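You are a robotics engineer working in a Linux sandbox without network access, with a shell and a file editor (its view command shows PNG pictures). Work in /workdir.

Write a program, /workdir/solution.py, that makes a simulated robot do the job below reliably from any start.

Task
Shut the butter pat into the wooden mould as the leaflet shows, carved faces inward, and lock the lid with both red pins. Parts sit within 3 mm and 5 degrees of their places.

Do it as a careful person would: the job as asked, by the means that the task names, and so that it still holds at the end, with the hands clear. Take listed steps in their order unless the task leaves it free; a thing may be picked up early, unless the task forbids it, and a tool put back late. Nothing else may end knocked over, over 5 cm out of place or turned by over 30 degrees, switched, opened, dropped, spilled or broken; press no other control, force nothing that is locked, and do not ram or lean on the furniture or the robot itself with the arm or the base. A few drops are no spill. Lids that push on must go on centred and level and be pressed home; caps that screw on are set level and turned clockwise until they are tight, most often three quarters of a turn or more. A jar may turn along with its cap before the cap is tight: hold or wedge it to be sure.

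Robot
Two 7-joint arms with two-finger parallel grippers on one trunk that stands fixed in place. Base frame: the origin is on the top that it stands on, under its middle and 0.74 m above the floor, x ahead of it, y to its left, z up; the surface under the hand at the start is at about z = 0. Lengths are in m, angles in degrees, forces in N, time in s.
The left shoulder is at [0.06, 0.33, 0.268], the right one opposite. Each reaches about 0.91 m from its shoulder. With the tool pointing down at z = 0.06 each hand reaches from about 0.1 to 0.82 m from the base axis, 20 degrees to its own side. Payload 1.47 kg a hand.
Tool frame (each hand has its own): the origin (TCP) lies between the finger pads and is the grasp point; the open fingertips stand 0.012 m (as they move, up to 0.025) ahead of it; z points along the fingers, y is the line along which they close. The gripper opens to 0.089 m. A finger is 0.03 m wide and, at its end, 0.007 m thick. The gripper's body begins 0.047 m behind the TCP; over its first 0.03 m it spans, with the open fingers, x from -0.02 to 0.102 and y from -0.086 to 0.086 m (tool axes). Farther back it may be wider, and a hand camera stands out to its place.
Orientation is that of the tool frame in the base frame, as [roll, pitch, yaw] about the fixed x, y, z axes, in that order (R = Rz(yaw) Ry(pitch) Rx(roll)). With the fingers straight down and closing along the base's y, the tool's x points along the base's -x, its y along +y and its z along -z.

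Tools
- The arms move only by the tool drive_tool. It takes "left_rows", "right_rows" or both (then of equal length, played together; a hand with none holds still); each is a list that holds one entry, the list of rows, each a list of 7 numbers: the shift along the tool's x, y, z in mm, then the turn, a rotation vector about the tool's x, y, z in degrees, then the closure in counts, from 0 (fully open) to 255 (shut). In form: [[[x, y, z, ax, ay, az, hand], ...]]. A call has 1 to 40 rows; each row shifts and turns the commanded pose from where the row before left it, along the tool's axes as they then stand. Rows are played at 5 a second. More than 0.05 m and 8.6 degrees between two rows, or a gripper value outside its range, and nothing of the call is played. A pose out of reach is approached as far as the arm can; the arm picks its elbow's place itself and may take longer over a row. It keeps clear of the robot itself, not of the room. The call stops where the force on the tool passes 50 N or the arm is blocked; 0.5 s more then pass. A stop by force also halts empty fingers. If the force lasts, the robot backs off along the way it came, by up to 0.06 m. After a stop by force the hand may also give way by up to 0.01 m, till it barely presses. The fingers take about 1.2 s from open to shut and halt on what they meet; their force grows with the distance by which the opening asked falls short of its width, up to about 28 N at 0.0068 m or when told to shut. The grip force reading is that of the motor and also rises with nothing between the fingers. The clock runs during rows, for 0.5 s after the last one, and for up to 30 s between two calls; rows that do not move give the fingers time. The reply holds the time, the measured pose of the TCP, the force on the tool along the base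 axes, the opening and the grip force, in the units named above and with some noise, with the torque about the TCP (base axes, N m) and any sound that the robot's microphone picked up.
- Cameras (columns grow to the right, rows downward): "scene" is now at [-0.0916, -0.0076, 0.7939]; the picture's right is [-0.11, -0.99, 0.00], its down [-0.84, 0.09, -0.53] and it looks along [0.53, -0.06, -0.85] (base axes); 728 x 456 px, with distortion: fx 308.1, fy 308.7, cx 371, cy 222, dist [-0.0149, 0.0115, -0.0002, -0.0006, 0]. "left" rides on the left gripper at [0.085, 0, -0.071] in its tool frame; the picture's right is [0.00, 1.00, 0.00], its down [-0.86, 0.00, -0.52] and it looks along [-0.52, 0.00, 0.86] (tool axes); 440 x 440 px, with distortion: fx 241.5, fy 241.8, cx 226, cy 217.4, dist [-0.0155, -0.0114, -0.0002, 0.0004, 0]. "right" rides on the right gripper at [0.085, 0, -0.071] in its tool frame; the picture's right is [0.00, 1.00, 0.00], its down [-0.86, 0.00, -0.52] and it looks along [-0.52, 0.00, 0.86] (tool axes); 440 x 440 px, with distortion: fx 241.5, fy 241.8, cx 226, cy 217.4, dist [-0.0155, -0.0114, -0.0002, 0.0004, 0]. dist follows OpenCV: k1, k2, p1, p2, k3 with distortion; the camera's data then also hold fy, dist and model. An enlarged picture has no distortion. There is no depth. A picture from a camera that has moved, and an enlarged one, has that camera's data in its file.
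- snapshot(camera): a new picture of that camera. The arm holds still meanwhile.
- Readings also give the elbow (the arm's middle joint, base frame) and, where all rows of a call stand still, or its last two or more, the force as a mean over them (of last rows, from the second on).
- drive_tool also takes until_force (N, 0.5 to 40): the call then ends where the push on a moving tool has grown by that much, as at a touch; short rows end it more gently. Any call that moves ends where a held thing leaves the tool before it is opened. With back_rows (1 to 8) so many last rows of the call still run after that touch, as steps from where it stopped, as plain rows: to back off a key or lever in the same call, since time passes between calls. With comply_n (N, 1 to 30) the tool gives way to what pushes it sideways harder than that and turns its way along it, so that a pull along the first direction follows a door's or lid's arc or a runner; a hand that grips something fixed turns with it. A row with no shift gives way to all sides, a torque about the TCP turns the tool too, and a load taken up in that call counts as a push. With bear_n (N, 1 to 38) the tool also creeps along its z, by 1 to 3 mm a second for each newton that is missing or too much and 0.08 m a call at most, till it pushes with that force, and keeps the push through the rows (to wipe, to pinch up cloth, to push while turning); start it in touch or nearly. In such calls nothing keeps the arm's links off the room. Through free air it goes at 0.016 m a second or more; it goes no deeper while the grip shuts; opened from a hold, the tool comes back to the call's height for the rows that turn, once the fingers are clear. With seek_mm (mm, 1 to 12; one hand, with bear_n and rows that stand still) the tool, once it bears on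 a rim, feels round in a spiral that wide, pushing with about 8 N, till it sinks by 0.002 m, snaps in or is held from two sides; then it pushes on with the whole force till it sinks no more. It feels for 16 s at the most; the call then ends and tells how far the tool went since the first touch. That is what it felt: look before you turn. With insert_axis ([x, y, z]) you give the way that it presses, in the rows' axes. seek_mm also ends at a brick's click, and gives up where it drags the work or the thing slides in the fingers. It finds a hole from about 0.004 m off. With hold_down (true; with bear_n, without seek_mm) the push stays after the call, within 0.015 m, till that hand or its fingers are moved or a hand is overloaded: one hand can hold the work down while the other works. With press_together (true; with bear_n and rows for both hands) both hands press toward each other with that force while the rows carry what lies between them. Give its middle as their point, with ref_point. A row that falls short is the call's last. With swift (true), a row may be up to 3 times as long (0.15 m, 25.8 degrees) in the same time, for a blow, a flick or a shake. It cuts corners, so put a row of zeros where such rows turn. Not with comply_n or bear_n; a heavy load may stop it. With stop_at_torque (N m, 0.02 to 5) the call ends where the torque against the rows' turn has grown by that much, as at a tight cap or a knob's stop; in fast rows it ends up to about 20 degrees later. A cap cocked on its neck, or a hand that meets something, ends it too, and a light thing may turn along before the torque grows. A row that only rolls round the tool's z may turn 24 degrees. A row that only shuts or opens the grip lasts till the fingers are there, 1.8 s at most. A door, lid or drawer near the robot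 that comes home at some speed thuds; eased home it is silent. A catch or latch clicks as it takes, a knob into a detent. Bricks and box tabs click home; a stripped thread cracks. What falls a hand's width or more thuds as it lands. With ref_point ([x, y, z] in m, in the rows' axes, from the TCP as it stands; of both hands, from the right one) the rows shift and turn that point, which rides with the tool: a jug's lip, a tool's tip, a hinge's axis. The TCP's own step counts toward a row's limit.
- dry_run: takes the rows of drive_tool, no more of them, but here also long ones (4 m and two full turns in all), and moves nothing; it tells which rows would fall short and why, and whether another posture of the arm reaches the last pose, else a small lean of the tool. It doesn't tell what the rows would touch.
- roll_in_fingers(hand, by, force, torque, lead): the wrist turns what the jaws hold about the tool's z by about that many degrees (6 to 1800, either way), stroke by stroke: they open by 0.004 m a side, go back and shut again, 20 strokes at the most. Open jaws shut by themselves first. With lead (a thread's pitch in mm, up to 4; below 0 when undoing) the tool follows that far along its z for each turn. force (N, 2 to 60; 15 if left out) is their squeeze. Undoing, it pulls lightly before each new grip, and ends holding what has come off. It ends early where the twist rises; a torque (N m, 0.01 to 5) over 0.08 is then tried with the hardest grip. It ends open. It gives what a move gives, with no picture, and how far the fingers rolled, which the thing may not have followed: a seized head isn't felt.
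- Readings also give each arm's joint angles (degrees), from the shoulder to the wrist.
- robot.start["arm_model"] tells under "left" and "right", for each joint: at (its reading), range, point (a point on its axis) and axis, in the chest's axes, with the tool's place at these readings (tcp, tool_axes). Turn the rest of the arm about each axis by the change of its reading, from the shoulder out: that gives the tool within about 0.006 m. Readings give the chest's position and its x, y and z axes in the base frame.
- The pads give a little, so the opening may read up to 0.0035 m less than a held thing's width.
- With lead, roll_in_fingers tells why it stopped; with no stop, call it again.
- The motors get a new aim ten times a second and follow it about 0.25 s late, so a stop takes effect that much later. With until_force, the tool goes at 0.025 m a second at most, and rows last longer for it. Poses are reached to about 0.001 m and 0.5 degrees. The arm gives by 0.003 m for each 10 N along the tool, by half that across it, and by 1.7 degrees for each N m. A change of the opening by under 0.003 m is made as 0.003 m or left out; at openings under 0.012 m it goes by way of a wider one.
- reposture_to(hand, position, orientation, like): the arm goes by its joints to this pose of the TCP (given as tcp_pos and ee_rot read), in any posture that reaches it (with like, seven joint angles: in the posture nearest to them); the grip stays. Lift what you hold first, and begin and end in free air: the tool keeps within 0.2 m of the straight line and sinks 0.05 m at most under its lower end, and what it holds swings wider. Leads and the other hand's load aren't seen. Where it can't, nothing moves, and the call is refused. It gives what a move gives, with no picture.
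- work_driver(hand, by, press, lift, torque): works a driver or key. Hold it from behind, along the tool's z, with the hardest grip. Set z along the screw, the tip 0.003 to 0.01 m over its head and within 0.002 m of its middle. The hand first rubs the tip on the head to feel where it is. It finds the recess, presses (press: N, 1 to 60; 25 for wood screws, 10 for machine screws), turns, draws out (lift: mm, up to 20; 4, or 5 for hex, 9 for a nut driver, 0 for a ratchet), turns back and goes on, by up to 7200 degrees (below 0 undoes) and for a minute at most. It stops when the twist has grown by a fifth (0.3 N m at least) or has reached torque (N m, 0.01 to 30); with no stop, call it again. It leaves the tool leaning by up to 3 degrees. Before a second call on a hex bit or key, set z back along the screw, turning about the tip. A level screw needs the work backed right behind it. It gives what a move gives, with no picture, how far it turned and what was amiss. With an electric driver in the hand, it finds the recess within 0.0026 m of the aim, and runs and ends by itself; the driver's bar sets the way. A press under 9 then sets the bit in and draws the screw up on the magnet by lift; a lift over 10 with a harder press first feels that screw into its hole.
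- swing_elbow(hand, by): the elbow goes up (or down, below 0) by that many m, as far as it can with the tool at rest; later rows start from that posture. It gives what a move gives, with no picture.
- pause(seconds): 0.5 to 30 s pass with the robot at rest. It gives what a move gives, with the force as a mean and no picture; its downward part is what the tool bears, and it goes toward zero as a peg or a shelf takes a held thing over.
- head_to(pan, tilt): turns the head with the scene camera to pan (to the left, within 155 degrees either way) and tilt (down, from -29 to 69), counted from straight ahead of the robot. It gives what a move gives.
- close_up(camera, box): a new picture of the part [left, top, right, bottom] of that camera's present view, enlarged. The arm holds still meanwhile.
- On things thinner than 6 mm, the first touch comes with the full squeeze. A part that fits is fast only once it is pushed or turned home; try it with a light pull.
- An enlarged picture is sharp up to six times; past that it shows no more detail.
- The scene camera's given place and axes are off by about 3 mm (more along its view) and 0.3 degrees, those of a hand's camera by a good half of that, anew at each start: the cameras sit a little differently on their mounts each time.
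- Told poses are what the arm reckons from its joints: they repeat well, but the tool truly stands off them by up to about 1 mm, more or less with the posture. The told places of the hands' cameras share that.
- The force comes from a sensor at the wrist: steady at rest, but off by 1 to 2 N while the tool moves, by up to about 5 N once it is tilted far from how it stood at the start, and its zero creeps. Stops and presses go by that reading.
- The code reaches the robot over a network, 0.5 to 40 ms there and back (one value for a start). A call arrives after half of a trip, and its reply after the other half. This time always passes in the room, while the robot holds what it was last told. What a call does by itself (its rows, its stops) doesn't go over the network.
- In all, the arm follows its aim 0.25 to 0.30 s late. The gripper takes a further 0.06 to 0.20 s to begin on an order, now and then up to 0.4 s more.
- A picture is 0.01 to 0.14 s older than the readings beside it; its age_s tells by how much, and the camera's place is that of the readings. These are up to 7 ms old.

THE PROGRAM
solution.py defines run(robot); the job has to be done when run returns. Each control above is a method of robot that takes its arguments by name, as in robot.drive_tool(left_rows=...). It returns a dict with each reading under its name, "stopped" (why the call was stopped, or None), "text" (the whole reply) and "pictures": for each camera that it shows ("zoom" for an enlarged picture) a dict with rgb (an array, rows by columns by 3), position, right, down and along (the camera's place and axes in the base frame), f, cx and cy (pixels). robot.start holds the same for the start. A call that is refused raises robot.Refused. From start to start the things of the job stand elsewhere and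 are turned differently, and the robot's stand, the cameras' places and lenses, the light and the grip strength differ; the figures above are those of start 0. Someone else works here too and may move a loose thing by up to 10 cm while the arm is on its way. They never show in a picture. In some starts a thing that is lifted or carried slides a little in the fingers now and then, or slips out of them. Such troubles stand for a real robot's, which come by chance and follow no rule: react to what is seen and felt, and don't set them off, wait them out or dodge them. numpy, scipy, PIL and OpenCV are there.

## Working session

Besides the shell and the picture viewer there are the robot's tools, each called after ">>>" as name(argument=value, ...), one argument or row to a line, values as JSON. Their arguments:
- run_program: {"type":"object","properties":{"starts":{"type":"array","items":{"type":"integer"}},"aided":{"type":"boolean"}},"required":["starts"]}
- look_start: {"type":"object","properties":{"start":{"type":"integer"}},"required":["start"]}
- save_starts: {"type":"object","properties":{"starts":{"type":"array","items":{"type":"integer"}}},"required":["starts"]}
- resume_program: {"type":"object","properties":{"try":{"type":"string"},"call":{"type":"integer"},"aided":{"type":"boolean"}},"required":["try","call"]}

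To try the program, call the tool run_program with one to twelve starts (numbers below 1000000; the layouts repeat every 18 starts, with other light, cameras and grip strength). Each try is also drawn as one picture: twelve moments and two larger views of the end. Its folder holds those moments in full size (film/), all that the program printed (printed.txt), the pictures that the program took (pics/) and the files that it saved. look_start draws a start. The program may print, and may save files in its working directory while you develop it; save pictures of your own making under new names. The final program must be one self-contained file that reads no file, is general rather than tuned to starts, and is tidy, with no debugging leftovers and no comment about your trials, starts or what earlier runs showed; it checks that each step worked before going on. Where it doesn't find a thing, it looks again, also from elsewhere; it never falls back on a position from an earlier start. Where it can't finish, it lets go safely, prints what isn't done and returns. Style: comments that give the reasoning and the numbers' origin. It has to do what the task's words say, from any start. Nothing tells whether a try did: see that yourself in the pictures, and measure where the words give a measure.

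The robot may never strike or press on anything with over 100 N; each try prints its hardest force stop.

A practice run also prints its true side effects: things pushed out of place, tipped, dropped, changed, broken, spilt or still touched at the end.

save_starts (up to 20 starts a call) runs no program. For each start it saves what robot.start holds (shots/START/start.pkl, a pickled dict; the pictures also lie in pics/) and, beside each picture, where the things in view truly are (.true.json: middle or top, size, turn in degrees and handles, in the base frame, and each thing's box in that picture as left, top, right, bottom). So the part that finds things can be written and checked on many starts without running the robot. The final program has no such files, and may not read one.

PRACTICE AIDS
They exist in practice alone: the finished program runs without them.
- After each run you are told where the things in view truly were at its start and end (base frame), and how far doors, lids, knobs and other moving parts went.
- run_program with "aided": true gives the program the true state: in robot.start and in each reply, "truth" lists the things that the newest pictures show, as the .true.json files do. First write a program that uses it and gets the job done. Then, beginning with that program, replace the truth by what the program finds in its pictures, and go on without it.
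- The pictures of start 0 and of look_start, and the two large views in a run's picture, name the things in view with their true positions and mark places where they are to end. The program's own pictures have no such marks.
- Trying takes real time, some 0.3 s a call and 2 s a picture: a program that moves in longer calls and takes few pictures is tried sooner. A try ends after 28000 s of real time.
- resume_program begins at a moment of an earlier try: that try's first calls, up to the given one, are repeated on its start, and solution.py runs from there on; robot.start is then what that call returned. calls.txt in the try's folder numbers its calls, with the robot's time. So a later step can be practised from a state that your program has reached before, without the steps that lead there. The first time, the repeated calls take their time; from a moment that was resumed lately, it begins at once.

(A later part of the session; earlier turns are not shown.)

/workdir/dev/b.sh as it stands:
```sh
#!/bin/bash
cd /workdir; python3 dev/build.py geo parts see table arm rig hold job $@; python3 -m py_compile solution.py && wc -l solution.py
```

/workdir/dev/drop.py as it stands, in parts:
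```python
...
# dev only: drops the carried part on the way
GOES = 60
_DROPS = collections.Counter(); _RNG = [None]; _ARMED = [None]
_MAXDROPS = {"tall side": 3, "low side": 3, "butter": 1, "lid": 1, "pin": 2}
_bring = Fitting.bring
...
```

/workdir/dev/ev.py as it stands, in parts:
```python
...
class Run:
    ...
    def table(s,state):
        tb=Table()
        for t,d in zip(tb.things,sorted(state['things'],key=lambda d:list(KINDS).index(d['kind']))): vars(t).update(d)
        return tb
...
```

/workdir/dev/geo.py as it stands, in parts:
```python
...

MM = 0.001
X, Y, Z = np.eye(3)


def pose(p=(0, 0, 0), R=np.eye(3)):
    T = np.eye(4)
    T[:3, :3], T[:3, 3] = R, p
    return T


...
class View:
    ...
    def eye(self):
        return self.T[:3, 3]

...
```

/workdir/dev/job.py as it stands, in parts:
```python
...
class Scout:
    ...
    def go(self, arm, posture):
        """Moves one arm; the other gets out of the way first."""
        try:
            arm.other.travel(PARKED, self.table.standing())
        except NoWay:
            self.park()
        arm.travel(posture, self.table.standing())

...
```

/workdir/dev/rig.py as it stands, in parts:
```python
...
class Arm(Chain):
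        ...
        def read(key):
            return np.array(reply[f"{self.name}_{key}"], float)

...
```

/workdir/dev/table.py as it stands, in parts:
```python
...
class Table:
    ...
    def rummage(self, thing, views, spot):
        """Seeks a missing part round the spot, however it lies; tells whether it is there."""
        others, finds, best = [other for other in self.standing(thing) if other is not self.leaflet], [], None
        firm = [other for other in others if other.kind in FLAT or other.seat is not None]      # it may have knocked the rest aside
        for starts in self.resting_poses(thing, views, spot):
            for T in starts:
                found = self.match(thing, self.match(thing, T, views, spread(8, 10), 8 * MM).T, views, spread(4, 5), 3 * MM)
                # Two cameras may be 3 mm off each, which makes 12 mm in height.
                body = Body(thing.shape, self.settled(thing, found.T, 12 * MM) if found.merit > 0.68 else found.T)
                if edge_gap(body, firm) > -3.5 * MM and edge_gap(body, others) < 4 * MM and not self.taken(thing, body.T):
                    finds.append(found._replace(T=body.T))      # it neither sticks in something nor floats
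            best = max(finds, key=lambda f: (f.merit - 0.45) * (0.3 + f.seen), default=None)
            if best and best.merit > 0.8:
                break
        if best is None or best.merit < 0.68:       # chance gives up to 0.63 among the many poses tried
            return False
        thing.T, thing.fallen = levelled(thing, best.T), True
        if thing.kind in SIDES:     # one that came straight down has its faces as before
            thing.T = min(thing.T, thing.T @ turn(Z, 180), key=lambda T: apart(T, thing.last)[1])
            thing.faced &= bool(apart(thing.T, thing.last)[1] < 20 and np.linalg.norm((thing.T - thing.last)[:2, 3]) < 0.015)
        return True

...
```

```bash
cd /workdir; sed -n 1,320p dev/job.py
```

```text
from hold import *


# ---------------------------------------------------------------------------------------------
# Getting about and finding things
# ---------------------------------------------------------------------------------------------

ORDER = ("tall side", "low side", "butter", "lid", "pin")       # as on the leaflet
# The task allows 3 mm and 5 degrees; a part of that is kept for the measurement's error.
IN_PLACE = 2.5 * MM, 4


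class Scout:
    def __init__(self, rig, table, planner):
        self.rig, self.table, self.planner = rig, table, planner

    def go(self, arm, posture):
        """Moves one arm; the other gets out of the way first."""
        try:
            arm.other.travel(PARKED, self.table.standing())
        except NoWay:
            self.park()
        arm.travel(posture, self.table.standing())

    def park(self):
        """Each arm may be in the other's way, so the first is tried again after the second."""
        first, second = sorted(self.rig.arms, key=lambda arm: (arm.load is not None, abs(arm.q - PARKED).max()))
        with contextlib.suppress(NoWay):
            first.travel(PARKED, self.table.standing())
        for arm in (second, first):
            arm.travel(PARKED, self.table.standing())

    def begin(self):
        for arm in self.rig.arms:       # above all that may stand on the table
            arm.move(shift(z=max(0, 0.37 - arm.T[2, 3])) @ arm.T)
            arm.calibrate()
            arm.set_opening(30 * MM)
        self.survey()

    def survey(self):
        """Seeks anew, with the scene camera, whatever isn't where it was."""
        self.park()
        self.table.survey(self.rig.overview(), *TABLE)
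        places = np.concatenate([thing.corners for thing in self.table.standing()] + [[arm.shoulder for arm in self.rig.arms]])
        self.rig.area = places[:, :2].min(0) - 0.05, places[:, :2].max(0) + 0.05

    def inspect(self, point, azimuths, slants, distance):
        """Brings an empty hand's camera to look at the point; gives that arm, or None if none gets there."""
        outlooks = [(k / 2, azimuth, slant, distance) for azimuth in azimuths for k, slant in enumerate(slants)]
        found = self.planner.viewpoint([arm for arm in self.rig.arms if arm.load is None], point, outlooks)
        if found is None:
            return None
        self.go(*found)
        return found[0]

    def look_twice(self, spot, reach):
        """Pictures, from two sides, of what is within reach of a spot. The nearest big thing ties them together."""
        table, views, azimuths = self.table, [], np.arange(0, 360, 30)
        marks = sorted(table.loose(*FLAT), key=lambda mark: np.linalg.norm(mark.middle - spot))[:1]
        for _ in range(2):
            arm = self.inspect(spot, azimuths, (35, 25, 45), 0.32)
            if arm:
                view = arm.look(spot + np.array(round_piece([(reach, 0)])))
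                for mark in marks:
                    table.align(view, mark) if views else table.track(mark, view, 0.02)
                views.append(view)
                azimuths = math.degrees(math.atan2(*(view.eye - spot)[1::-1])) + np.array([60, -60, 90, -90, 120, -120])
        return views

    def retrieve(self, thing, spot=None):
        """Looks for a part that has fallen, by default round where it was last; tells whether it is found."""
        spot = np.r_[(apply(thing.last, thing.shape.middle) if spot is None else spot)[:2], 0.03]
        views = self.look_twice(spot, RUMMAGE)
        found = views and self.table.rummage(thing, views, spot)
        for view in views:
            self.table.read_faces(view)
        return found

    def search(self, kind):
        """Looks for a thing that the scene camera doesn't show: from close by, round the board and the rack first."""
        table = self.table
        lost = [thing for thing in table.things if thing.kind == kind and kind in PARTS and thing.T is None and thing.last is not None]
        spots = [apply(thing.last, thing.shape.middle) for thing in lost] + [thing.middle for thing in table.loose("board", "rack", "base")]
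        grid = [np.array([x, y, 0]) for x, y in itertools.product(*(np.arange(low + 0.1, high, 0.25) for low, high in TABLE.T))]
        for spot in spots + sorted(grid, key=lambda p: min((np.linalg.norm(p - s) for s in spots), default=0)):
            if any(self.retrieve(thing, spot) for thing in lost[:1]):
                return
            arm = self.inspect(spot, range(0, 360, 45), (15, 30, 45), 0.36)
            if arm:
                table.survey(arm.look(), spot[:2] - 0.22, spot[:2] + 0.22)
            if table.loose(kind):
                return

    def read_faces(self, side):
        """Looks at a side's faces; from 42 degrees off plumb on, its neighbour in the rack hides the flower."""
        near = [other for other in self.table.loose(*SIDES) if np.linalg.norm(other.middle - side.middle) < 0.2]
        for azimuths in ((90, 270), (90,), (270,)):
            arm = self.inspect(side.middle, heading(side.T) + np.array(azimuths), (35, 28, 42), 0.27)
            if arm:
                self.table.sort_sides(arm.look(np.concatenate([other.corners for other in near])))
            if side.faced or side.T is None:        # it may have turned out to be of the other kind
                return
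        self.table.lose(side)
        raise Trouble(f"the carved face of a {side.kind} can't be told")

    def find(self, kind):
        """The loose things of that kind, once at least one is known."""
        for seek in (None, self.survey, lambda: self.search(kind)):
            if seek:
                seek()
            while unread := [side for side in self.table.loose(kind) if not side.faced]:
                self.read_faces(unread[0])
            if self.table.loose(kind):
                return self.table.loose(kind)
        raise Trouble(f"the {kind} is nowhere to be seen")

    def check_on(self, things):
        """Takes a close look at things and their neighbours, whose poses from afar are a few millimetres off."""
        for thing in things:
            arm = not thing.fallen and self.inspect(thing.middle, range(0, 360, 45), (15, 30, 45), 0.27)
            if arm and not self.table.track_around(thing, arm.look()):
                self.table.lose(thing)

    def review(self):
        """Tells whether the parts that were fitted last are still in place; they hold the others there."""
        table, base, in_place = self.table, self.table.base, True
        parts = next(filter(None, map(table.fitted, ORDER[::-1])), [])
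        views = self.look_twice(base.middle, 0.13) if parts and base.T is not None else []
        if not views or table.match(base, base.T, views).merit < 0.58:
            return not parts
        for part in parts:
            found = table.match(part, part.T, views, spread(3, 3))
            if found.merit > 0.7:
                part.T, part.seat = found.T, inv(base.T) @ found.T
                gone = not any(np.less(misfit(part, base.T @ seat), IN_PLACE).all() for seat in SEATS[part.kind])
            else:
                gone = found.merit < 0.45 and found.seen > 0.3
            if gone:
                table.lose(part)
                table.rummage(part, views, base.middle)
                in_place = False
        return in_place


# ---------------------------------------------------------------------------------------------
# Fitting one part
# ---------------------------------------------------------------------------------------------

TOUCH = 3.5         # N: just above the 2 N by which the force reading is off in a move
# mm by which the opening asked falls short of the butter's width. Butter and pads give by 1 mm for each 2.2 N,
# after the first 1.1 mm; so this grips with some 4 N: enough for its weight of 1 N, and well under the 7 N that dent it.
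BUTTER_SQUEEZE = 3
# Where to aim (mm, across the way in) when a part that looks well aimed still catches: the joints' play is 0.6 mm.
NUDGES = np.array([(0, 0), (0, 0), (0.7, 0), (-0.7, 0), (0, 0.7), (0, -0.7), (0.9, 0.9), (-0.9, -0.9), (0.9, -0.9), (-0.9, 0.9)]) * MM


class Moved(Trouble):
    """The base isn't where it was."""


class Fitting:
    """One go at taking a part of some kind and fitting it."""

    def __init__(self, scout, kind):
        self.scout, self.rig, self.table, self.planner = scout, scout.rig, scout.table, scout.planner
        self.kind, self.handling, self.base = kind, HANDLING[kind], scout.table.base
        self.thing = self.arm = self.grasp = self.home = self.watcher = self.seat = None

    def run(self):
        if not self.lodged():
            fittable = self.approach()
            self.pick()
            if not fittable:
                raise Trouble(f"the {self.kind} has to be laid down in a better way")
            self.deliver()
            self.finish()
        elif self.kind in ("butter", "pin"):
            self.come_back()
            self.finish()
        self.thing.seat, self.thing.fallen = inv(self.base.T) @ self.thing.T, False

    def lodged(self):
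        """Whether a part is in its place already, or so near it that a push will do: the butter
        anywhere on the mould's floor, a pin with its tip in the hole."""
        self.scout.find("base")
        near = {"butter": (12 * MM, 10), "pin": (38 * MM, 15)}.get(self.kind, IN_PLACE)
        for self.thing, self.seat in itertools.product(self.scout.find(self.kind), self.planner.free_seats(self.kind)):
            if np.less(misfit(self.thing, self.base.T @ self.seat), near).all():
                if self.kind != "pin" or self.left() >= 0 and self.aside() < 6 * MM:
                    return True
        self.thing = self.seat = None
        return False

    # ----- taking it

    def choose(self):
        """The plan for the next part, and whether that is to fit it or only to lay it down.
        A part that lies on the base is in the way of the others."""
        planner = self.planner
        for looked in (False, True):
            self.scout.find("base")
            things = self.scout.find(self.kind)
            things = [thing for thing in things if self.table.over(self.base, thing.middle)] or things
            plan = planner.fetch(things, grasps(self.kind), planner.ways_in)
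            if plan:
                return plan, True
            if not looked:
                self.scout.check_on(things)
        plan = planner.fetch(things, rescue_grasps(self.kind), functools.partial(planner.ways_down, spots=planner.clearings(things[0])))
        if plan is None:
            self.thing = things[0]      # to be measured again
            raise Trouble(f"no hand can take the {self.kind}")
        return plan, False

    def approach(self):
        """Brings a hand just over a part, looking at it on the way down. Tells whether it can be fitted so."""
        for _ in range(3):
            (self.thing, self.arm, self.grasp, posture), fittable = self.choose()
            if not self.arm.calibrated:
                self.arm.calibrate()
            self.planner.tried.append((self.arm, self.planner.reach(self.thing, self.grasp)[1]))
            self.arm.set_opening(self.grasp.open * MM)
            self.scout.go(self.arm, posture)
            if self.hover():
                return fittable
            self.withdraw()
            if self.thing.T is None:
                self.scout.retrieve(self.thing) if self.thing.fallen else self.scout.survey()
        raise Trouble(f"the {self.kind} isn't where it was seen")

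    def hover(self):
        """Comes down till the fingertips are just above the part. Tells whether it still lies as planned."""
        table, thing, arm, planned = self.table, self.thing, self.arm, self.thing.T
        for height in (0.06, 0.035, None):
            if not (table.track_around(thing, arm.look()) and table.track(thing, arm.look(thing.corners), 0.02)):
                table.lose(thing)
                return False
            if apart(planned, thing.T)[0] > 0.025 or self.planner.room(thing, self.grasp) < CLEARANCE / 2:
                return False
            if height and arm.feel(self.planner.reach(thing, self.grasp)[1] @ shift(z=-height), TOUCH + 1):
                raise Trouble(f"the hand met something over the {self.kind}")
        return True

    def pick(self):
        thing, arm, grasp = self.thing, self.arm, self.grasp
        _, at, after = self.planner.reach(thing, grasp)
        if arm.feel(at @ shift(z=-0.028), TOUCH + 1) or arm.feel(at, TOUCH + 1):
            if apart(arm.T, at)[0] > 2.5 * MM:      # else it is the table, a little higher than reckoned
                raise Trouble(f"the hand met something over the {self.kind}")
            arm.feel(shift(z=1.5 * MM) @ arm.T, 15)
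        self.grip_softly() if self.kind == "butter" else arm.set_opening(0)
        if not self.holds() or abs(arm.opening - grasp.width * MM) > 4 * MM:
            arm.set_opening(grasp.open * MM)
            raise Trouble(f"the fingers missed the {self.kind}")
        thing.held, arm.load, self.home = True, Body(thing.shape, inv(grasp.tool)), thing.T @ grasp.spin
        self.step(after, 15)

    def grip_softly(self):
        """Fingers that come from far overshoot, and the least step is 3 mm; so each go starts from 3 mm over the butter's width."""
        arm, opening = self.arm, (self.grasp.width - BUTTER_SQUEEZE) * MM
        for _ in range(5):
            arm.set_opening((self.grasp.width + 3) * MM)
            arm.set_opening(opening)
            forces = [self.rig.call("pause", seconds=1)[f"{arm.name}_finger_force"] for _ in range(2)]
            if 2.4 <= min(forces) and max(forces) <= 6:
                return
            if abs(forces[1] - forces[0]) < 1:
                opening += np.clip((forces[1] - 4) / 2.2, -0.7, 0.7) * MM

    def holds(self):
        """Fingers that stand free read next to no force, unless they are shut; the lightest grip reads 2.4 N.
        After a slip they take a moment to settle."""
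        arm = self.arm
        if arm.jolted or arm.squeeze < 2:
            self.rig.call("pause", seconds=0.8)
            arm.jolted = False
        return arm.squeeze > 1.2 and arm.opening > 4 * MM

    def step(self, T, force=TOUCH, creep=False):
        """A slow move with the part in the hand; tells whether it was stopped."""
        stopped = self.arm.creep(T, force) if creep else self.arm.feel(T, force)
        if not self.holds():
            raise Trouble(f"the {self.kind} has slipped out")
        return stopped

    def carry(self, ways):
        """Takes the part to the start of the best of the ways; gives where that one leads."""
        arm = self.arm
        self.seat = self.watcher = None
        grasp = self.grasp._replace(tool=inv(arm.load.T))
        delivery = self.planner.delivery(arm, self.thing, grasp, arm.aim, arm.q[None], np.zeros(1), ways)
        if delivery is None:
            raise NoWay(f"the {arm.name} hand has nowhere to take the {self.kind}")
        if isinstance(delivery.route, list):
            arm.other.travel(PARKED, self.table.standing())
            arm.move(*delivery.route)
        else:
            self.withdraw()
            self.scout.go(arm, delivery.route)
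        if not self.holds():
            raise Trouble(f"the {self.kind} has slipped out")
        self.thing.T = arm.T @ arm.load.T
        return delivery.goal

    def bring(self):
        """Carries the part over a free seat, and has the other hand watch it there."""
        arm, base, tool = self.arm, self.base, inv(self.arm.load.T)
        self.scout.find("base")
        seat = self.carry(self.planner.ways_in)
        planned, view = base.T, arm.look()
        if not (self.table.track(base, view, 0.02) or self.table.track(base, view, 0.12)):
            self.scout.survey()
            raise Moved("the base isn't where it was seen")
        way = self.planner.way_in(self.thing, seat, tool)
        if apart(planned, base.T)[0] > 0.02 or way is None:
            raise Moved("the base keeps moving")
        self.seat = seat
        self.watch(way, tool)

    def watch(self, way, tool):
```

```bash
cd /workdir; sed -n 321,620p dev/job.py; cat dev/build.py
```

```text
        found = self.planner.watchpoint(self.arm, self.thing, way, tool)
        if found:
            with contextlib.suppress(NoWay):
                self.arm.other.travel(found[1], self.table.standing())
                self.watcher = self.arm.other

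    def deliver(self):
        for goes_left in (3, 2, 1, 0):
            try:
                self.bring()
                self.insert()
                break
            except Moved:
                if not goes_left:
                    raise
                self.withdraw()
        self.let_go(self.handling.release)
        if self.kind != "pin":      # it drops the rest of the way
            self.thing.T = self.base.T @ self.seat

    def let_go(self, opening):
        thing, arm = self.thing, self.arm
        thing.T, thing.held, arm.load = arm.T @ arm.load.T, False, None
        arm.set_opening(opening * MM)

    # ----- measuring it against the base

    def views(self, close):
        """Pictures of the part and the base together, so that the cameras' errors cancel; the
        watcher's comes last. `close` adds enlarged ones of the part's ends."""
        table, base, thing, arm = self.table, self.base, self.thing, self.arm
        both = np.r_[base.corners, thing.corners]
        views, before = [arm.look(both)], base.T
        if not table.track(base, views[0], 0.02):
            raise Moved("the base isn't where it was seen")
        if close:
            corners = thing.shape.corners
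            ends = [corners] if self.kind in ROUND_ABOUT else [corners[side * corners[:, 0] > corners[:, 0].max() - 0.022] for side in (1, -1)]
            ahead = shift(*(0.012 * self.way)) @ thing.T
            views += [arm.look(np.r_[apply(thing.T, end), apply(ahead, end)]) for end in ends]
            table.put(base, table.match(base, base.T, views, reach=1.5 * MM).T)
        if not thing.held:
            thing.T = base.T @ inv(before) @ thing.T
        if self.watcher:
            view = self.watcher.look(both)
            views += [view] * table.align(view, base)
        return views

    def measure(self, views, sigma, offsets):
        """Updates the part's pose; if it isn't about where it was, it is sought at those offsets."""
        thing, wide = self.thing, views[:1] + views[1:][-1:]
        finds = [self.table.match(thing, thing.T, wide, sigma, 3 * MM)]
        if finds[0].merit < 0.78:
            finds += [self.table.match(thing, shift(*offset) @ thing.T, wide, sigma) for offset in offsets]
        found = self.table.match(thing, max(finds, key=lambda find: find.merit).T, views, sigma, 1.5 * MM)
        if found.merit < 0.5:
            raise Trouble(f"the {self.kind} isn't where it should be")
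        thing.T = found.T

    def sight(self, close=True):
        """Measures how the part lies in the fingers. The pads hold it centred and square
        between them, if it is flat; along them it may have slid and turned."""
        arm = self.arm
        self.thing.T = arm.T @ arm.load.T
        play = spread((4, 1, 4), (0.7, 4, 0.7) if self.kind in SIDES else (2, 4, 3)).reshape(2, 3)
        slides = [arm.T[:3, :3] @ np.array([x, 0, z]) * MM for x in (-12, -6, 0, 6, 12) for z in (-6, 0, 6, 12)]
        self.measure(self.views(close), np.sqrt(play ** 2 @ arm.load.T[:3, :3] ** 2).ravel(), slides)
        arm.load.T = inv(arm.T) @ self.thing.T

    @property
    def way(self):
        """The direction in which the part goes in."""
        return (self.base.T @ self.seat)[:3, 0] if self.kind == "pin" else -self.base.T[:3, 2]

    def miss(self):
        """From the part's middle to where that is to be."""
        T = self.arm.T @ self.arm.load.T if self.thing.held else self.thing.T
        return apply(self.base.T @ self.seat - T, self.thing.shape.middle)

    def left(self):
        """How far the part still has to go."""
        return self.miss() @ self.way

    def aside(self):
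        """How far it is beside its way."""
        return np.linalg.norm(np.cross(self.miss(), self.way))

    # ----- putting it in

    def hand(self, distance, nudge=(0, 0)):
        """The hand's pose that puts the part that far from its seat."""
        seat = self.seat @ (shift(0, *nudge) if self.kind == "pin" else shift(*nudge))
        return self.base.T @ off_seat(self.kind, seat, distance) @ inv(self.arm.load.T)

    def onward(self, distance):
        return shift(*(distance * self.way)) @ self.arm.aim

    def shortfall(self):
        short = self.planner.shortfall(self.kind, self.seat, inv(self.arm.load.T))
        if short is None:
            raise Trouble(f"the {self.kind} has slid too far in the fingers")
        return short

    def pass_gate(self, gate):
        """Takes aim just before the part meets an edge, and creeps 5 mm past it."""
        for nudge in NUDGES:
            self.step(self.hand(gate + 10 * MM))
            self.sight()
            self.step(self.hand(gate + 7 * MM, nudge))
            if not self.step(self.hand(max(self.shortfall(), gate - 5 * MM), nudge), creep=True):
                return
            self.step(self.onward(-4 * MM), 15)
        raise Trouble(f"the {self.kind} keeps catching on an edge")

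    def insert(self):
        gates = np.array(self.handling.gates) * MM
        self.sight(close=False)
        self.step(self.base.T @ over_seat(self.kind, self.seat) @ inv(self.arm.load.T))
        for force in (TOUCH + 1, TOUCH + 4, TOUCH + 8):
            for gate in gates:
                self.pass_gate(gate)
            short = self.shortfall()
            if self.kind == "butter":       # nothing guides it, so it is steered all the way
                self.step(self.hand(short), creep=True)
            else:                           # aimed past the seat, it ends with a touch
                self.step(self.onward(self.left() - (short or -1.5 * MM)), force)
            self.sight()
            if self.left() < self.shortfall() + 2 * MM and self.aside() < 2 * MM:
                return
            gates = gates[-1:]
            self.step(self.onward(self.left() - gates[0] - 5 * MM), 15)
        raise Trouble(f"the {self.kind} doesn't go in")

    # ----- once it is let go

    def over_butter(self, yaw, height):
        """The shut hand, upright, with its fingertips that far over the butter's top."""
        return shift(*self.thing.middle[:2], self.base.T[2, 3] + height) @ from_above(0, 18 + 46, yaw)

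    def come_back(self):
        """Brings a shut hand to a pin or the butter that isn't quite in its place."""
        if self.kind == "pin":
            pushes = [self.base.T @ self.seat @ pusher(back) for back in (self.left() + 7 * MM, 0)]
            ways = [[shift(z=0.07) @ pushes[0]] + pushes]
        else:
            ways = [[self.over_butter(yaw, height) for height in (0.08, 0)] for yaw in range(0, 360, 45)]
        found = self.planner.errand(ways)
        if found is None:
            raise Trouble(f"no hand can reach the {self.kind}")
        self.arm, posture, way = found
        self.arm.set_opening(0)
        self.scout.go(self.arm, posture)
        self.views(False)       # tells where the base is by this hand's reckoning
        self.watch(way, inv(self.thing.T) @ way[1])

    def push_pin(self):
        """Pushes the pin home with the edge of the shut fingers, and measures it after each push."""
        arm, back, error, ended = self.arm, self.left(), 0, None

        def hand(back):
            return self.base.T @ self.seat @ shift(error) @ pusher(back)

        def behind(T):
            return (hand(0) - T)[:3, 3] @ self.way

        arm.feel(self.onward(max(-0.015, behind(arm.aim) - back - 7 * MM)), TOUCH)      # level, till it is off the lid's ear
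        if arm.feel(hand(back + 7 * MM), TOUCH + 1):
            raise Trouble("the hand met something behind the pin")
        arm.set_opening(0)
        for force in (TOUCH, TOUCH, TOUCH, TOUCH + 1, TOUCH + 2, TOUCH + 4):
            # It tips over the edge of the lid's ear, 15 mm before the post's middle, till its tip has used up 2.1 mm of play.
            sag = (back > 15 * MM) * 2.1 * MM / min(47 * MM - back, 21 * MM)
            self.thing.T = self.base.T @ self.seat @ shift(-15 * MM, 0, -0.9 * MM) @ turn(Y, -math.degrees(sag)) @ shift(15 * MM - back)
            self.measure(self.views(True), spread((4, 1, 1.5), 3), [d * MM * self.way for d in (-9, -6, -3, 3, 6, 9)])
            back = self.left()
            if back < 1.2 * MM:
                return
            if ended is not None:       # the fingers weren't where they were thought to be, unless the mould went along
                error += np.clip(back - behind(ended), 0, 2 * MM)
            stopped = any(arm.feel(hand(to), force) for to in [back + 3 * MM] + [10 * MM] * int(back > 10 * MM) + [0])
            ended, back = None if stopped else arm.T, min(back, behind(arm.T))
            arm.feel(self.onward(-5 * MM), 15)

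    def centre_butter(self):
        """The butter may skid as it lands. The shut fingertips drag it back by its top, with less than half of what would dent it."""
        arm = self.arm
        arm.set_opening(0)
        for height in (0.04, 5 * MM):
            if arm.feel(self.over_butter(heading(arm.T), height), TOUCH):
                raise Trouble("the hand met something over the butter")
        arm.drag(self.miss() * [1, 1, 0], 3)

    def finish(self):
        """Brings the part the rest of the way, takes the hand away and checks the result."""
        if self.kind == "pin":
            self.push_pin()
        for drags_left in (4, 3, 2, 1, 0):
            self.withdraw()
            offsets = np.array(box((-5, 0, 5), (-5, 0, 5), (0, 8))) * MM
            self.measure(self.views(True), spread((3, 3, 2), 2), offsets)
            if self.kind != "butter" or self.aside() < 1.5 * MM or self.left() > 8 * MM or not drags_left:
                break
            self.centre_butter()
        distance, angle = misfit(self.thing, self.base.T @ self.seat)
        if not np.less((distance, angle), IN_PLACE).all():
            raise Trouble(f"the {self.kind} sits {distance / MM:.0f} mm and {angle:.0f} degrees off its place")

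    def withdraw(self):
        """Straight up, till the fingertips and what they hold are clear of the mould's 118 mm."""
        arm = self.arm
        if arm.load and self.kind == "pin" and self.seat is not None:
            arm.feel(self.onward(min(0, self.left() - 0.06)), 12)
        lowest = apply(arm.T @ arm.load.T, arm.load.shape.corners)[:, 2].min() if arm.load else arm.T[2, 3] - 0.025
        if lowest < 0.14:
            arm.feel(shift(z=min(0.03, 0.14 - lowest)) @ arm.aim, 12)
        if lowest < 0.11:
            arm.feel(shift(z=0.11 - lowest) @ arm.aim, 12)

    # ----- after a mishap

    def lay_down(self):
        """Sets the part on a clear spot of the table, else where it was taken from, else on what is under it."""
        arm, spots = self.arm, self.planner.clearings(self.thing)

        def ways(thing, grasp, start):
            yield from self.planner.ways_down(thing, grasp, start, spots)
            yield 20, self.home, [shift(z=CARRY) @ self.home @ grasp.tool, self.home @ grasp.tool]

        with contextlib.suppress(NoWay):
            self.carry(ways)
        lowest = apply(arm.aim @ arm.load.T, self.thing.shape.corners)[:, 2].min()
        if not self.step(shift(z=min(0, 0.015 - lowest)) @ arm.aim):
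            self.step(shift(z=-0.025) @ arm.aim)
        self.let_go(self.grasp.open)
        arm.feel(arm.aim @ shift(z=-0.035), TOUCH + 1)

    def clear_hand(self):
        """Leaves the hand empty and clear of everything."""
        if self.arm is None:
            return
        if self.thing.held and self.holds():
            self.withdraw()
            self.lay_down()
        elif self.thing.held:
            self.let_go(self.grasp.width + 2)
        self.withdraw()

    def recover(self):
        """Finds out what has become of the part and of the others."""
        thing, scout = self.thing, self.scout
        self.clear_hand()
        self.arm = None
        if thing is not None and thing.seat is None:
            self.table.lose(thing)
            scout.retrieve(thing)
            self.thing = None
        scout.survey()
        scout.review()


# ---------------------------------------------------------------------------------------------
# The job
# ---------------------------------------------------------------------------------------------

GOES = 12       # mishaps are rare, and a fallen part may take three goes


def to_do(table):
    """The kinds of the parts that aren't fitted, in the leaflet's order."""
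    return [thing.kind for kind in ORDER for thing in table.things if thing.kind == kind and thing.seat is None]


def run(robot):
    rig, table = Rig(robot), Table()
    scout, fitting = Scout(rig, table, Planner(rig, table)), None
    for _ in range(GOES):
        try:
            fitting.recover() if fitting else scout.begin()
            while to_do(table):
                fitting = Fitting(scout, to_do(table)[0])
                fitting.run()
            if scout.review():
                scout.park()
                print("Done: the mould is shut and locked.")
                return
        except Trouble as trouble:
            print(f"Taking stock again, as {trouble}.")
    for step in (fitting.clear_hand, scout.park) if fitting else ():
        with contextlib.suppress(Trouble):
            step()
    print(f"Not done: {', '.join(to_do(table)) or 'the last check'}.")
import sys,re
out=''
for f in sys.argv[1:]:
    s=open(f'/workdir/dev/{f}.py').read()
    s=re.sub(r'^from (geo|arm|rig|parts|see|job|shapes|table|hold) import \*\n','',s,flags=re.M)
    out+=s.rstrip('\n')+'\n\n'
open('/workdir/solution.py','w').write(out.rstrip('\n')+'\n')
```

```bash
cd /workdir; cp -r dev dev_bak2; python3 - <<'E'
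import re
p='dev/geo.py'; s=open(p).read()
head='''"""Shuts the butter pat into the wooden mould and locks the lid with the two red pins.

The leaflet's order: the two tall sides go into the base's grooves and the two low sides are lapped
across them, all with the carved flower inward; then the butter, the lid, and a pin through each post.

Things are found by laying the edges of simple models onto the pictures: roughly with the scene camera,
then closely with the hand that is to take the part. The mould's joints have only 0.6 mm of play, less
than the arms and cameras are off. So one hand carries a part while the other watches, and part and base
are measured in the same pictures, where those errors cancel. Near anything the hand moves slowly and
stops at a touch. Each part is measured again once it is let go. After a mishap the hand is emptied,
the table is looked over anew, and the job goes on with what is still to do.

Poses are 4 x 4 matrices in the base frame, in metres; angles are in degrees, those of joints in radians.
"""
'''
s=head+s
s=s.replace('''MM = 0.001
X, Y, Z = np.eye(3)
''','''MM = 0.001
X, Y, Z = np.eye(3)


# ---------------------------------------------------------------------------------------------
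# Poses, shapes and pictures
# ---------------------------------------------------------------------------------------------
''').replace('''---

\n\ndef pose(''','''---

def pose(''')
open(p,'w').write(s)
p='dev/table.py'; s=open(p).read()
s=s.replace("# chance gives up to 0.63 among the many poses tried","# with so many poses to choose from, clutter can match up to 0.63")
open(p,'w').write(s)
p='dev/drop.py'; s=open(p).read()
s=s.replace("GOES = 60","GOES = 24").replace('{"tall side": 3, "low side": 3, "butter": 1, "lid": 1, "pin": 2}','{"tall side": 1, "low side": 1, "butter": 1, "lid": 1, "pin": 1}')
open(p,'w').write(s)
E
sed -n 1,40p dev/geo.py; cat dev/dbg.py; cat dev/lg.sh; dev/b.sh dbg drop
```

```text
"""Shuts the butter pat into the wooden mould and locks the lid with the two red pins.

The leaflet's order: the two tall sides go into the base's grooves and the two low sides are lapped
across them, all with the carved flower inward; then the butter, the lid, and a pin through each post.

Things are found by laying the edges of simple models onto the pictures: roughly with the scene camera,
then closely with the hand that is to take the part. The mould's joints have only 0.6 mm of play, less
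than the arms and cameras are off. So one hand carries a part while the other watches, and part and base
are measured in the same pictures, where those errors cancel. Near anything the hand moves slowly and
stops at a touch. Each part is measured again once it is let go. After a mishap the hand is emptied,
the table is looked over anew, and the job goes on with what is still to do.

Poses are 4 x 4 matrices in the base frame, in metres; angles are in degrees, those of joints in radians.
"""
import collections
import contextlib
import functools
import itertools
import math

import cv2
import numpy as np
from scipy.spatial import ConvexHull, cKDTree
from scipy.spatial.transform import Rotation as Rot

MM = 0.001
X, Y, Z = np.eye(3)


# ---------------------------------------------------------------------------------------------
# Poses, shapes and pictures
# ---------------------------------------------------------------------------------------------


def pose(p=(0, 0, 0), R=np.eye(3)):
    T = np.eye(4)
    T[:3, :3], T[:3, 3] = R, p
    return T


from job import *


import os, pickle, time, traceback
np.set_printoptions(precision=2, suppress=True, linewidth=200)
_LOG = open("log.txt", "w"); _N = [0]; _EV = []; _JOB = []; _T0 = time.time(); _CLOCK = [0]; _TRUTH = {}; _FIT = [None]
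_print = print
def _log(*a):
    _LOG.write(f"[{_N[0]} {_CLOCK[0]:.0f}s] " + " ".join(map(str, a)) + "\n"); _LOG.flush()
def print(*a):
    _log("PRINT", *a)
    if str(a[0]).startswith(("Not done", "!", "Done", "Taking")): _print(f"[{_N[0]}]", *a)
def _p(T): return "None" if T is None else f"({T[0,3]*1e3:.1f},{T[1,3]*1e3:.1f},{T[2,3]*1e3:.1f} y{heading(T):.1f} t{math.degrees(math.acos(min(1,abs(T[2,2])))):.1f})"
def _v(T): return untwist(T) * [1e3, 1e3, 1e3, 57.3, 57.3, 57.3]
def _state():
    j = _JOB[0]; f = _FIT[0]
    return dict(things=[{k: v for k, v in vars(t).items() if k != "shape"} for t in j.table.things], area=j.rig.area,
                arms=[dict(T=a.T, q=a.q, aim=a.aim, opening=a.opening, closure=a.closure, correction=a.correction, calibrated=a.calibrated, lens=a.lens, load=a.load and a.load.T) for a in j.rig.arms],
                fitting=f and dict(kind=f.kind, thing=f.thing and j.table.things.index(f.thing), arm=f.arm and f.arm.name, watcher=f.watcher and f.watcher.name, seat=f.seat, home=f.home, grasp=f.grasp and tuple(f.grasp)))
_call = Rig.call
def _logged_call(self, control, **k):
    try: r = _call(self, control, **k)
    except Trouble as e:
        _log("REFUSED", e); raise
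    _N[0] += 1; _CLOCK[0] = r.get("clock", _CLOCK[0])
    if r.get("truth"): _TRUTH[_N[0]] = r["truth"]
    name = k.get("hand") or k.get("camera") or ("left" if "left_rows" in k else "right")
    a = next((a for a in self.arms if a.name == name), None)
    if control in ("drive_tool", "reposture_to", "pause"):
        rows = k.get(name + "_rows", [[]])[0]
        _log("   ", control[:5], name[0], len(rows), _p(a.T), f"F{a.force} o{a.opening*1e3:.1f} g{a.squeeze}", r["stopped"] or "", f"dq{abs(np.degrees(a.q) - k['like']).max():.0f}" if "like" in k else "")
        extra = [l for l in r["text"].split("\n") if not l.startswith(("left_", "right_", "clock", "chest", "head", "truth", "left joints", "right joints", "stopped"))]
        if extra: _log("    TEXT", " | ".join(extra)[:300])
    return r
Rig.call = _logged_call
_match = Table.match
def _logged_match(self, thing, T, views, *a, **k):
    f = _match(self, thing, T, views, *a, **k)
    _EV.append(dict(n=_N[0], views=[getattr(v, "n", None) for v in views], viewT=[v.T for v in views], i=self.things.index(thing), T0=T, T=f.T, match=f.match, seen=f.seen, args=(a, k), state=_state()))
    if getattr(views[0], "n", None): _log("     fit", thing.kind, len(views), f"m{f.match:.2f} q{f.merit:.2f} s{f.seen:.2f}", _p(f.T), _v(inv(T) @ f.T))
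    return f
Table.match = _logged_match
_look = Arm.look
def _logged_look(self, *a):
    v = _look(self, *a); v.n = (_N[0], self.name); return v
Arm.look = _logged_look
def _wrap(name, f):
    def g(self, *a, **k):
        if isinstance(self, Fitting): _FIT[0] = self
        _log("==", name, getattr(self, "kind", ""), *[getattr(x, "kind", getattr(x, "name", x if isinstance(x, (str, bool, float)) else "")) for x in a])
        _STATES[_N[0], name] = _state(); before = isinstance(self, Fitting) and self.arm and self.arm.load and self.arm.load.T
        try: r = f(self, *a, **k)
        except Trouble as e:
            _log("TROUBLE in", name, e); raise
        if name in ("retrieve",): _log("      found", _p(a[0].T), a[0].faced)
        if name in ("review",): _log("      review", r, *[_v(t.seat) for t in self.table.fitted()[-2:]])
        if name in ("survey", "search"):
            for t in self.table.things: _log("     ", t.kind, _p(t.T), "" if t.faced else "unfaced", "" if t.seat is None else "fitted")
        if name == "sight": _log("  slid", _v(inv(before) @ self.arm.load.T), "off seat", _v(inv(self.base.T @ self.seat) @ self.thing.T), f"m{_EV[-1]['match']:.2f}")
        if name == "measure" and not self.thing.held: _log("  off seat", _v(inv(self.base.T @ self.seat) @ self.thing.T), f"m{_EV[-1]['match']:.2f}")
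        return r
    return g
_STATES = {}
for _c in (Scout, Fitting):
    for _name, _f in list(vars(_c).items()):
        if callable(_f) and not _name.startswith("_") and _name not in ("holds", "step", "miss", "aside", "left", "hand", "onward", "shortfall", "views", "go", "find", "park", "over_butter", "watch", "let_go", "deliver", "inspect"): setattr(_c, _name, _wrap(_name, _f))
_init = Scout.__init__
def _job_init(self, *a):
    _init(self, *a); _JOB.append(self)
Scout.__init__ = _job_init
_run = run
def run(robot):
    try: _run(robot)
    except Exception:
        _log(traceback.format_exc()); _print(traceback.format_exc()[-600:])
    finally:
        _log("real time", time.time() - _T0, "cpu", time.process_time())
        pickle.dump(dict(events=_EV, states=_STATES, truth=_TRUTH, last=_state(), start={k: v for k, v in robot.start.items()}), open("log.pkl", "wb"))
#!/bin/bash
# lg.sh run from to [all]
f=$(ls -d /workdir/runs/$1)/log.txt
awk -v a=$2 -v b=$3 '{n=substr($1,2)+0; if (n>=a && n<=b) print}' $f | if [ "$4" = all ]; then cat; elif [ "$4" = mov ]; then grep -v "   fit \|== measure"; else grep -v "   fit \|    drive\|    repos\|== measure\|== sight\|TEXT"; fi | cut -c1-190
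2399 solution.py
```

>>> run_program(
  starts=[92,93,94,95,96,97],
)

```text
start 92: the program ran to its end; ended at 863 s after 653 calls; force stops 0; side effects: none; picture: runs/022_start92/film.png
truly, at the start (base frame, m): butter mould base middle [0.245, 0.144, 0.058], turned 6.0 degrees; tall carved side middle [0.411, 0.366, 0.044], turned -102.0 degrees; low carved side middle [0.353, 0.378, 0.04], turned -102.0 degrees; tall carved side middle [0.294, 0.391, 0.044], turned -102.0 degrees; low carved side middle [0.235, 0.403, 0.04], turned -102.0 degrees; butter pat middle [0.188, -0.134, 0.033], turned -70.0 degrees; mould lid middle [0.358, -0.283, 0.035], turned -107.0 degrees; locking pin middle [0.229, -0.192, 0.027], turned -90.0 degrees; locking pin middle [0.229, -0.257, 0.027], turned -90.0 degrees; slotted rack middle [0.323, 0.385, 0.011], turned -102.0 degrees; butter mould leaflet middle [0.572, -0.184, 0.133], turned -91.0 degrees; butter board middle [0.294, -0.171, 0.013], turned -90.0 degrees
truly, at the end (base frame, m): butter mould base middle [0.245, 0.145, 0.058], turned 6.0 degrees; tall carved side middle [0.249, 0.105, 0.044], turned -174.0 degrees; low carved side middle [0.284, 0.149, 0.048], turned -84.0 degrees; tall carved side middle [0.24, 0.185, 0.044], turned 6.0 degrees; low carved side middle [0.205, 0.141, 0.048], turned 96.0 degrees; mould lid middle [0.244, 0.145, 0.093], turned -175.0 degrees; locking pin middle [0.167, 0.136, 0.095], turned -174.0 degrees; locking pin middle [0.323, 0.153, 0.095], turned 5.0 degrees
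[35] Taking stock again, as dropped the tall side.
[166] Taking stock again, as dropped the low side.
[343] Taking stock again, as dropped the butter.
[494] Taking stock again, as dropped the pin.
[653] Done: the mould is shut and locked.

start 93: the program ran to its end; ended at 1184 s after 786 calls; force stops 0; side effects: none; picture: runs/022_start93/film.png
truly, at the start (base frame, m): butter mould base middle [0.284, 0.156, 0.058], turned -174.0 degrees; tall carved side middle [0.409, 0.401, 0.044], turned -106.0 degrees; low carved side middle [0.352, 0.418, 0.04], turned -106.0 degrees; tall carved side middle [0.294, 0.435, 0.044], turned -106.0 degrees; butter pat middle [0.184, -0.123, 0.03], turned 154.0 degrees; mould lid middle [0.388, -0.282, 0.035], turned 67.0 degrees; locking pin middle [0.238, -0.235, 0.027], turned -105.0 degrees; locking pin middle [0.222, -0.298, 0.027], turned -105.0 degrees; slotted rack middle [0.323, 0.427, 0.011], turned -106.0 degrees; butter board middle [0.306, -0.232, 0.013], turned -105.0 degrees; butter mould leaflet middle [0.613, -0.278, 0.133], turned -85.0 degrees
truly, at the end (base frame, m): butter mould base middle [0.285, 0.157, 0.058], turned -174.0 degrees; tall carved side middle [0.28, 0.197, 0.044], turned 6.0 degrees; low carved side middle [0.324, 0.162, 0.048], turned -84.0 degrees; tall carved side middle [0.289, 0.117, 0.044], turned -174.0 degrees; low carved side middle [0.245, 0.153, 0.048], turned 96.0 degrees; mould lid middle [0.285, 0.157, 0.093], turned 6.0 degrees; locking pin middle [0.207, 0.149, 0.095], turned -174.0 degrees; locking pin middle [0.362, 0.164, 0.095], turned 6.0 degrees
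truly, parts that move: thermos pump button slides from 0 (shut) to 26 (open) mm: -0 at the start, -0 to -0 on the way, -0 at the end; pump thermos lid turns from 0 (shut) to 100 (open) degrees: 0 at the start, 0 to 0 on the way, 0 at the end
[32] Taking stock again, as dropped the tall side.
[112] Taking stock again, as the tall side has to be laid down in a better way.
[214] Taking stock again, as dropped the low side.
[306] Taking stock again, as the low side has to be laid down in a better way.
[428] Taking stock again, as dropped the butter.
[540] Taking stock again, as dropped the lid.
[630] Taking stock again, as dropped the pin.
[786] Done: the mould is shut and locked.

start 94: the program ran to its end; ended at 1964 s after 1307 calls; force stops 0; side effects: none; picture: runs/022_start94/film.png
truly, at the start (base frame, m): butter mould base middle [0.476, -0.148, 0.058], turned 129.0 degrees; tall carved side middle [0.173, 0.06, 0.044], turned -5.0 degrees; low carved side middle [0.168, 0.0, 0.04], turned -5.0 degrees; tall carved side middle [0.162, -0.06, 0.044], turned -5.0 degrees; low carved side middle [0.157, -0.12, 0.04], turned -5.0 degrees; butter pat middle [0.739, -0.207, 0.023], turned -39.0 degrees; mould lid middle [0.719, 0.071, 0.035], turned 172.0 degrees; locking pin middle [0.76, -0.09, 0.027], turned 0.0 degrees; locking pin middle [0.825, -0.09, 0.027], turned 0.0 degrees; slotted rack middle [0.165, -0.03, 0.011], turned -5.0 degrees
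truly, at the end (base frame, m): butter mould base middle [0.477, -0.147, 0.058], turned 129.0 degrees; tall carved side middle [0.508, -0.121, 0.044], turned -51.0 degrees; low carved side middle [0.306, -0.088, 0.005], turned 116.0 degrees; tall carved side middle [0.446, -0.172, 0.044], turned 129.0 degrees; low carved side middle [0.452, -0.115, 0.048], turned 39.0 degrees; butter pat middle [0.739, -0.207, 0.023], turned -39.0 degrees; mould lid middle [0.719, 0.071, 0.035], turned 172.0 degrees; locking pin middle [0.76, -0.09, 0.027], turned 0.0 degrees; locking pin middle [0.825, -0.09, 0.027], turned 0.0 degrees; thermos pump button middle [0.48, 0.71, 0.304], slid to -0.0 (shut 0.0, open 0.026); pump thermos lid middle [0.48, 0.709, 0.275], turned to 0.0 degrees (shut 0.0, open 100.0); pump thermos middle [0.48, 0.709, 0.135], turned 0.0 degrees; dinner plate middle [0.22, 0.63, 0.021], turned -90.0 degrees
truly, parts that move: thermos pump button slides from 0 (shut) to 26 (open) mm: -0 at the start, -0 to -0 on the way, -0 at the end; pump thermos lid turns from 0 (shut) to 100 (open) degrees: 0 at the start, 0 to 0 on the way, 0 at the end
[42] Taking stock again, as dropped the tall side.
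[178] Taking stock again, as dropped the low side.
[291] Taking stock again, as the carved face of a low side can't be told.
[378] Taking stock again, as the carved face of a low side can't be told.
[483] Taking stock again, as the carved face of a low side can't be told.
[527] Taking stock again, as the carved face of a low side can't be told.
[567] Taking stock again, as the carved face of a low side can't be told.
[610] Taking stock again, as the carved face of a low side can't be told.
[654] Taking stock again, as the carved face of a low side can't be told.
[697] Taking stock again, as the carved face of a low side can't be told.
[741] Taking stock again, as the carved face of a low side can't be told.
[785] Taking stock again, as the carved face of a low side can't be told.
[829] Taking stock again, as the carved face of a low side can't be told.
[870] Taking stock again, as the carved face of a low side can't be told.
[914] Taking stock again, as the carved face of a low side can't be told.
[959] Taking stock again, as the carved face of a low side can't be told.
[1002] Taking stock again, as the carved face of a low side can't be told.
[1046] Taking stock again, as the carved face of a low side can't be told.
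[1089] Taking stock again, as the carved face of a low side can't be told.
[1133] Taking stock again, as the carved face of a low side can't be told.
[1177] Taking stock again, as the carved face of a low side can't be told.
[1217] Taking stock again, as the carved face of a low side can't be told.
[1261] Taking stock again, as the carved face of a low side can't be told.
[1305] Taking stock again, as the carved face of a low side can't be told.
[1307] Not done: low side, butter, lid, pin, pin.

start 95: the program ran to its end; ended at 2251 s after 1258 calls; force stops 0; side effects: none; picture: runs/022_start95/film.png
truly, at the start (base frame, m): butter mould base middle [0.196, 0.143, 0.058], turned -67.0 degrees; tall carved side middle [0.414, 0.417, 0.044], turned -77.0 degrees; low carved side middle [0.356, 0.403, 0.04], turned -77.0 degrees; tall carved side middle [0.297, 0.39, 0.044], turned -77.0 degrees; low carved side middle [0.239, 0.376, 0.04], turned -77.0 degrees; butter pat middle [0.195, -0.111, 0.033], turned -100.0 degrees; mould lid middle [0.361, -0.294, 0.035], turned -88.0 degrees; locking pin middle [0.236, -0.209, 0.027], turned -85.0 degrees; locking pin middle [0.242, -0.273, 0.027], turned -85.0 degrees; butter mould leaflet middle [0.607, -0.15, 0.133], turned -87.0 degrees; slotted rack middle [0.326, 0.396, 0.011], turned -77.0 degrees; butter board middle [0.299, -0.183, 0.013], turned -85.0 degrees
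truly, at the end (base frame, m): butter mould base middle [0.196, 0.143, 0.058], turned -67.0 degrees; tall carved side middle [0.158, 0.127, 0.044], turned 113.0 degrees; low carved side middle [0.211, 0.106, 0.048], turned -157.0 degrees; tall carved side middle [0.232, 0.158, 0.044], turned -67.0 degrees; low carved side middle [0.401, 0.2, 0.005], turned -60.0 degrees; butter pat middle [0.195, -0.111, 0.033], turned -100.0 degrees; mould lid middle [0.361, -0.294, 0.035], turned -88.0 degrees; locking pin middle [0.236, -0.209, 0.027], turned -85.0 degrees; locking pin middle [0.242, -0.273, 0.027], turned -85.0 degrees
[33] Taking stock again, as dropped the tall side.
[112] Taking stock again, as the tall side has to be laid down in a better way.
[211] Taking stock again, as dropped the low side.
[313] Taking stock again, as the low side has to be laid down in a better way.
[434] Taking stock again, as the low side has to be laid down in a better way.
[480] Taking stock again, as the low side has to be laid down in a better way.
[526] Taking stock again, as the low side has to be laid down in a better way.
[572] Taking stock again, as the low side has to be laid down in a better way.
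[639] Taking stock again, as the low side has to be laid down in a better way.
[704] Taking stock again, as the low side has to be laid down in a better way.
[750] Taking stock again, as the low side has to be laid down in a better way.
[755] Taking stock again, as the low side has slipped out.
[795] Taking stock again, as the low side has to be laid down in a better way.
[799] Taking stock again, as the low side has slipped out.
[837] Taking stock again, as the low side has to be laid down in a better way.
[879] Taking stock again, as the low side has to be laid down in a better way.
[936] Taking stock again, as the low side has to be laid down in a better way.
[940] Taking stock again, as the low side has slipped out.
[986] Taking stock again, as the low side has to be laid down in a better way.
[1060] Taking stock again, as the low side has to be laid down in a better way.
[1108] Taking stock again, as the low side has to be laid down in a better way.
[1150] Taking stock again, as the low side has to be laid down in a better way.
[1196] Taking stock again, as the low side has to be laid down in a better way.
[1244] Taking stock again, as the low side has to be laid down in a better way.
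[1258] Not done: low side, butter, lid, pin, pin.

start 96: the program ran to its end; ended at 1142 s after 826 calls; force stops 0; side effects: none; picture: runs/022_start96/film.png
truly, at the start (base frame, m): butter mould base middle [0.471, -0.037, 0.058], turned 106.0 degrees; tall carved side middle [0.159, 0.063, 0.044], turned 7.0 degrees; low carved side middle [0.166, 0.004, 0.04], turned 7.0 degrees; tall carved side middle [0.173, -0.056, 0.044], turned 7.0 degrees; low carved side middle [0.18, -0.116, 0.04], turned 7.0 degrees; butter pat middle [0.741, -0.207, 0.029], turned 19.0 degrees; mould lid middle [0.701, 0.043, 0.035], turned -170.0 degrees; locking pin middle [0.783, -0.116, 0.027], turned 5.0 degrees; locking pin middle [0.848, -0.11, 0.027], turned 5.0 degrees; butter mould leaflet middle [0.787, 0.233, 0.133], turned 4.0 degrees; slotted rack middle [0.17, -0.026, 0.011], turned 7.0 degrees; butter board middle [0.758, -0.052, 0.013], turned 5.0 degrees
truly, at the end (base frame, m): butter mould base middle [0.471, -0.037, 0.058], turned 106.0 degrees; tall carved side middle [0.51, -0.027, 0.044], turned -75.0 degrees; low carved side middle [0.461, 0.001, 0.048], turned 15.0 degrees; tall carved side middle [0.432, -0.048, 0.044], turned 105.0 degrees; low carved side middle [0.482, -0.075, 0.048], turned -165.0 degrees; mould lid middle [0.471, -0.037, 0.093], turned 106.0 degrees; locking pin middle [0.448, 0.038, 0.095], turned -74.0 degrees; locking pin middle [0.491, -0.113, 0.095], turned -74.0 degrees; thermos pump button middle [0.48, 0.71, 0.304], slid to -0.0 (shut 0.0, open 0.026); pump thermos lid middle [0.48, 0.709, 0.275], turned to 0.0 degrees (shut 0.0, open 100.0); pump thermos middle [0.48, 0.709, 0.135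], turned 0.0 degrees; dinner plate middle [0.22, 0.63, 0.021], turned -90.0 degrees
truly, parts that move: pump thermos lid turns from 0 (shut) to 100 (open) degrees: 0 at the start, 0 to 0 on the way, 0 at the end; thermos pump button slides from 0 (shut) to 26 (open) mm: -0 at the start, -0 to -0 on the way, -0 at the end
[42] Taking stock again, as dropped the tall side.
[129] Taking stock again, as the tall side has to be laid down in a better way.
[179] Taking stock again, as the tall side has slipped out.
[275] Taking stock again, as dropped the low side.
[522] Taking stock again, as dropped the lid.
[677] Taking stock again, as dropped the pin.
[717] Taking stock again, as the pin has to be laid down in a better way.
[826] Done: the mould is shut and locked.

start 97: the program ran to its end; ended at 1759 s after 1092 calls; force stops 0; side effects: none; picture: runs/022_start97/film.png
truly, at the start (base frame, m): butter mould base middle [0.332, 0.118, 0.058], turned -17.0 degrees; tall carved side middle [0.415, 0.37, 0.044], turned -90.0 degrees; low carved side middle [0.355, 0.37, 0.04], turned -90.0 degrees; tall carved side middle [0.295, 0.37, 0.044], turned -90.0 degrees; low carved side middle [0.235, 0.37, 0.04], turned -90.0 degrees; butter pat middle [0.181, -0.151, 0.03], turned -125.0 degrees; mould lid middle [0.359, -0.257, 0.035], turned 87.0 degrees; locking pin middle [0.26, -0.21, 0.027], turned -90.0 degrees; locking pin middle [0.26, -0.275, 0.027], turned -90.0 degrees; slotted rack middle [0.325, 0.37, 0.011], turned -90.0 degrees; butter board middle [0.325, -0.19, 0.013], turned -90.0 degrees; butter mould leaflet middle [0.63, -0.26, 0.133], turned -90.0 degrees
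truly, at the end (base frame, m): butter mould base middle [0.332, 0.118, 0.058], turned -17.0 degrees; tall carved side middle [0.32, 0.08, 0.044], turned 164.0 degrees; low carved side middle [0.37, 0.107, 0.048], turned -107.0 degrees; tall carved side middle [0.344, 0.157, 0.044], turned -16.0 degrees; low carved side middle [0.293, 0.13, 0.048], turned 73.0 degrees; mould lid middle [0.332, 0.119, 0.093], turned 163.0 degrees; locking pin middle [0.362, 0.032, 0.005], turned -111.0 degrees; locking pin middle [0.406, 0.097, 0.095], turned -16.0 degrees
[47] Taking stock again, as dropped the tall side.
[127] Taking stock again, as the tall side has to be laid down in a better way.
[231] Taking stock again, as dropped the low side.
[333] Taking stock again, as the low side has to be laid down in a better way.
[520] Taking stock again, as dropped the lid.
[609] Taking stock again, as dropped the pin.
[695] Taking stock again, as no hand can take the pin.
[722] Taking stock again, as no hand can take the pin.
[745] Taking stock again, as no hand can take the pin.
[768] Taking stock again, as no hand can take the pin.
[791] Taking stock again, as no hand can take the pin.
[814] Taking stock again, as no hand can take the pin.
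[837] Taking stock again, as no hand can take the pin.
[860] Taking stock again, as no hand can take the pin.
[883] Taking stock again, as no hand can take the pin.
[906] Taking stock again, as no hand can take the pin.
[929] Taking stock again, as no hand can take the pin.
[952] Taking stock again, as no hand can take the pin.
[975] Taking stock again, as no hand can take the pin.
[998] Taking stock again, as no hand can take the pin.
[1021] Taking stock again, as no hand can take the pin.
[1044] Taking stock again, as no hand can take the pin.
[1067] Taking stock again, as no hand can take the pin.
[1090] Taking stock again, as no hand can take the pin.
[1092] Not done: pin.
```

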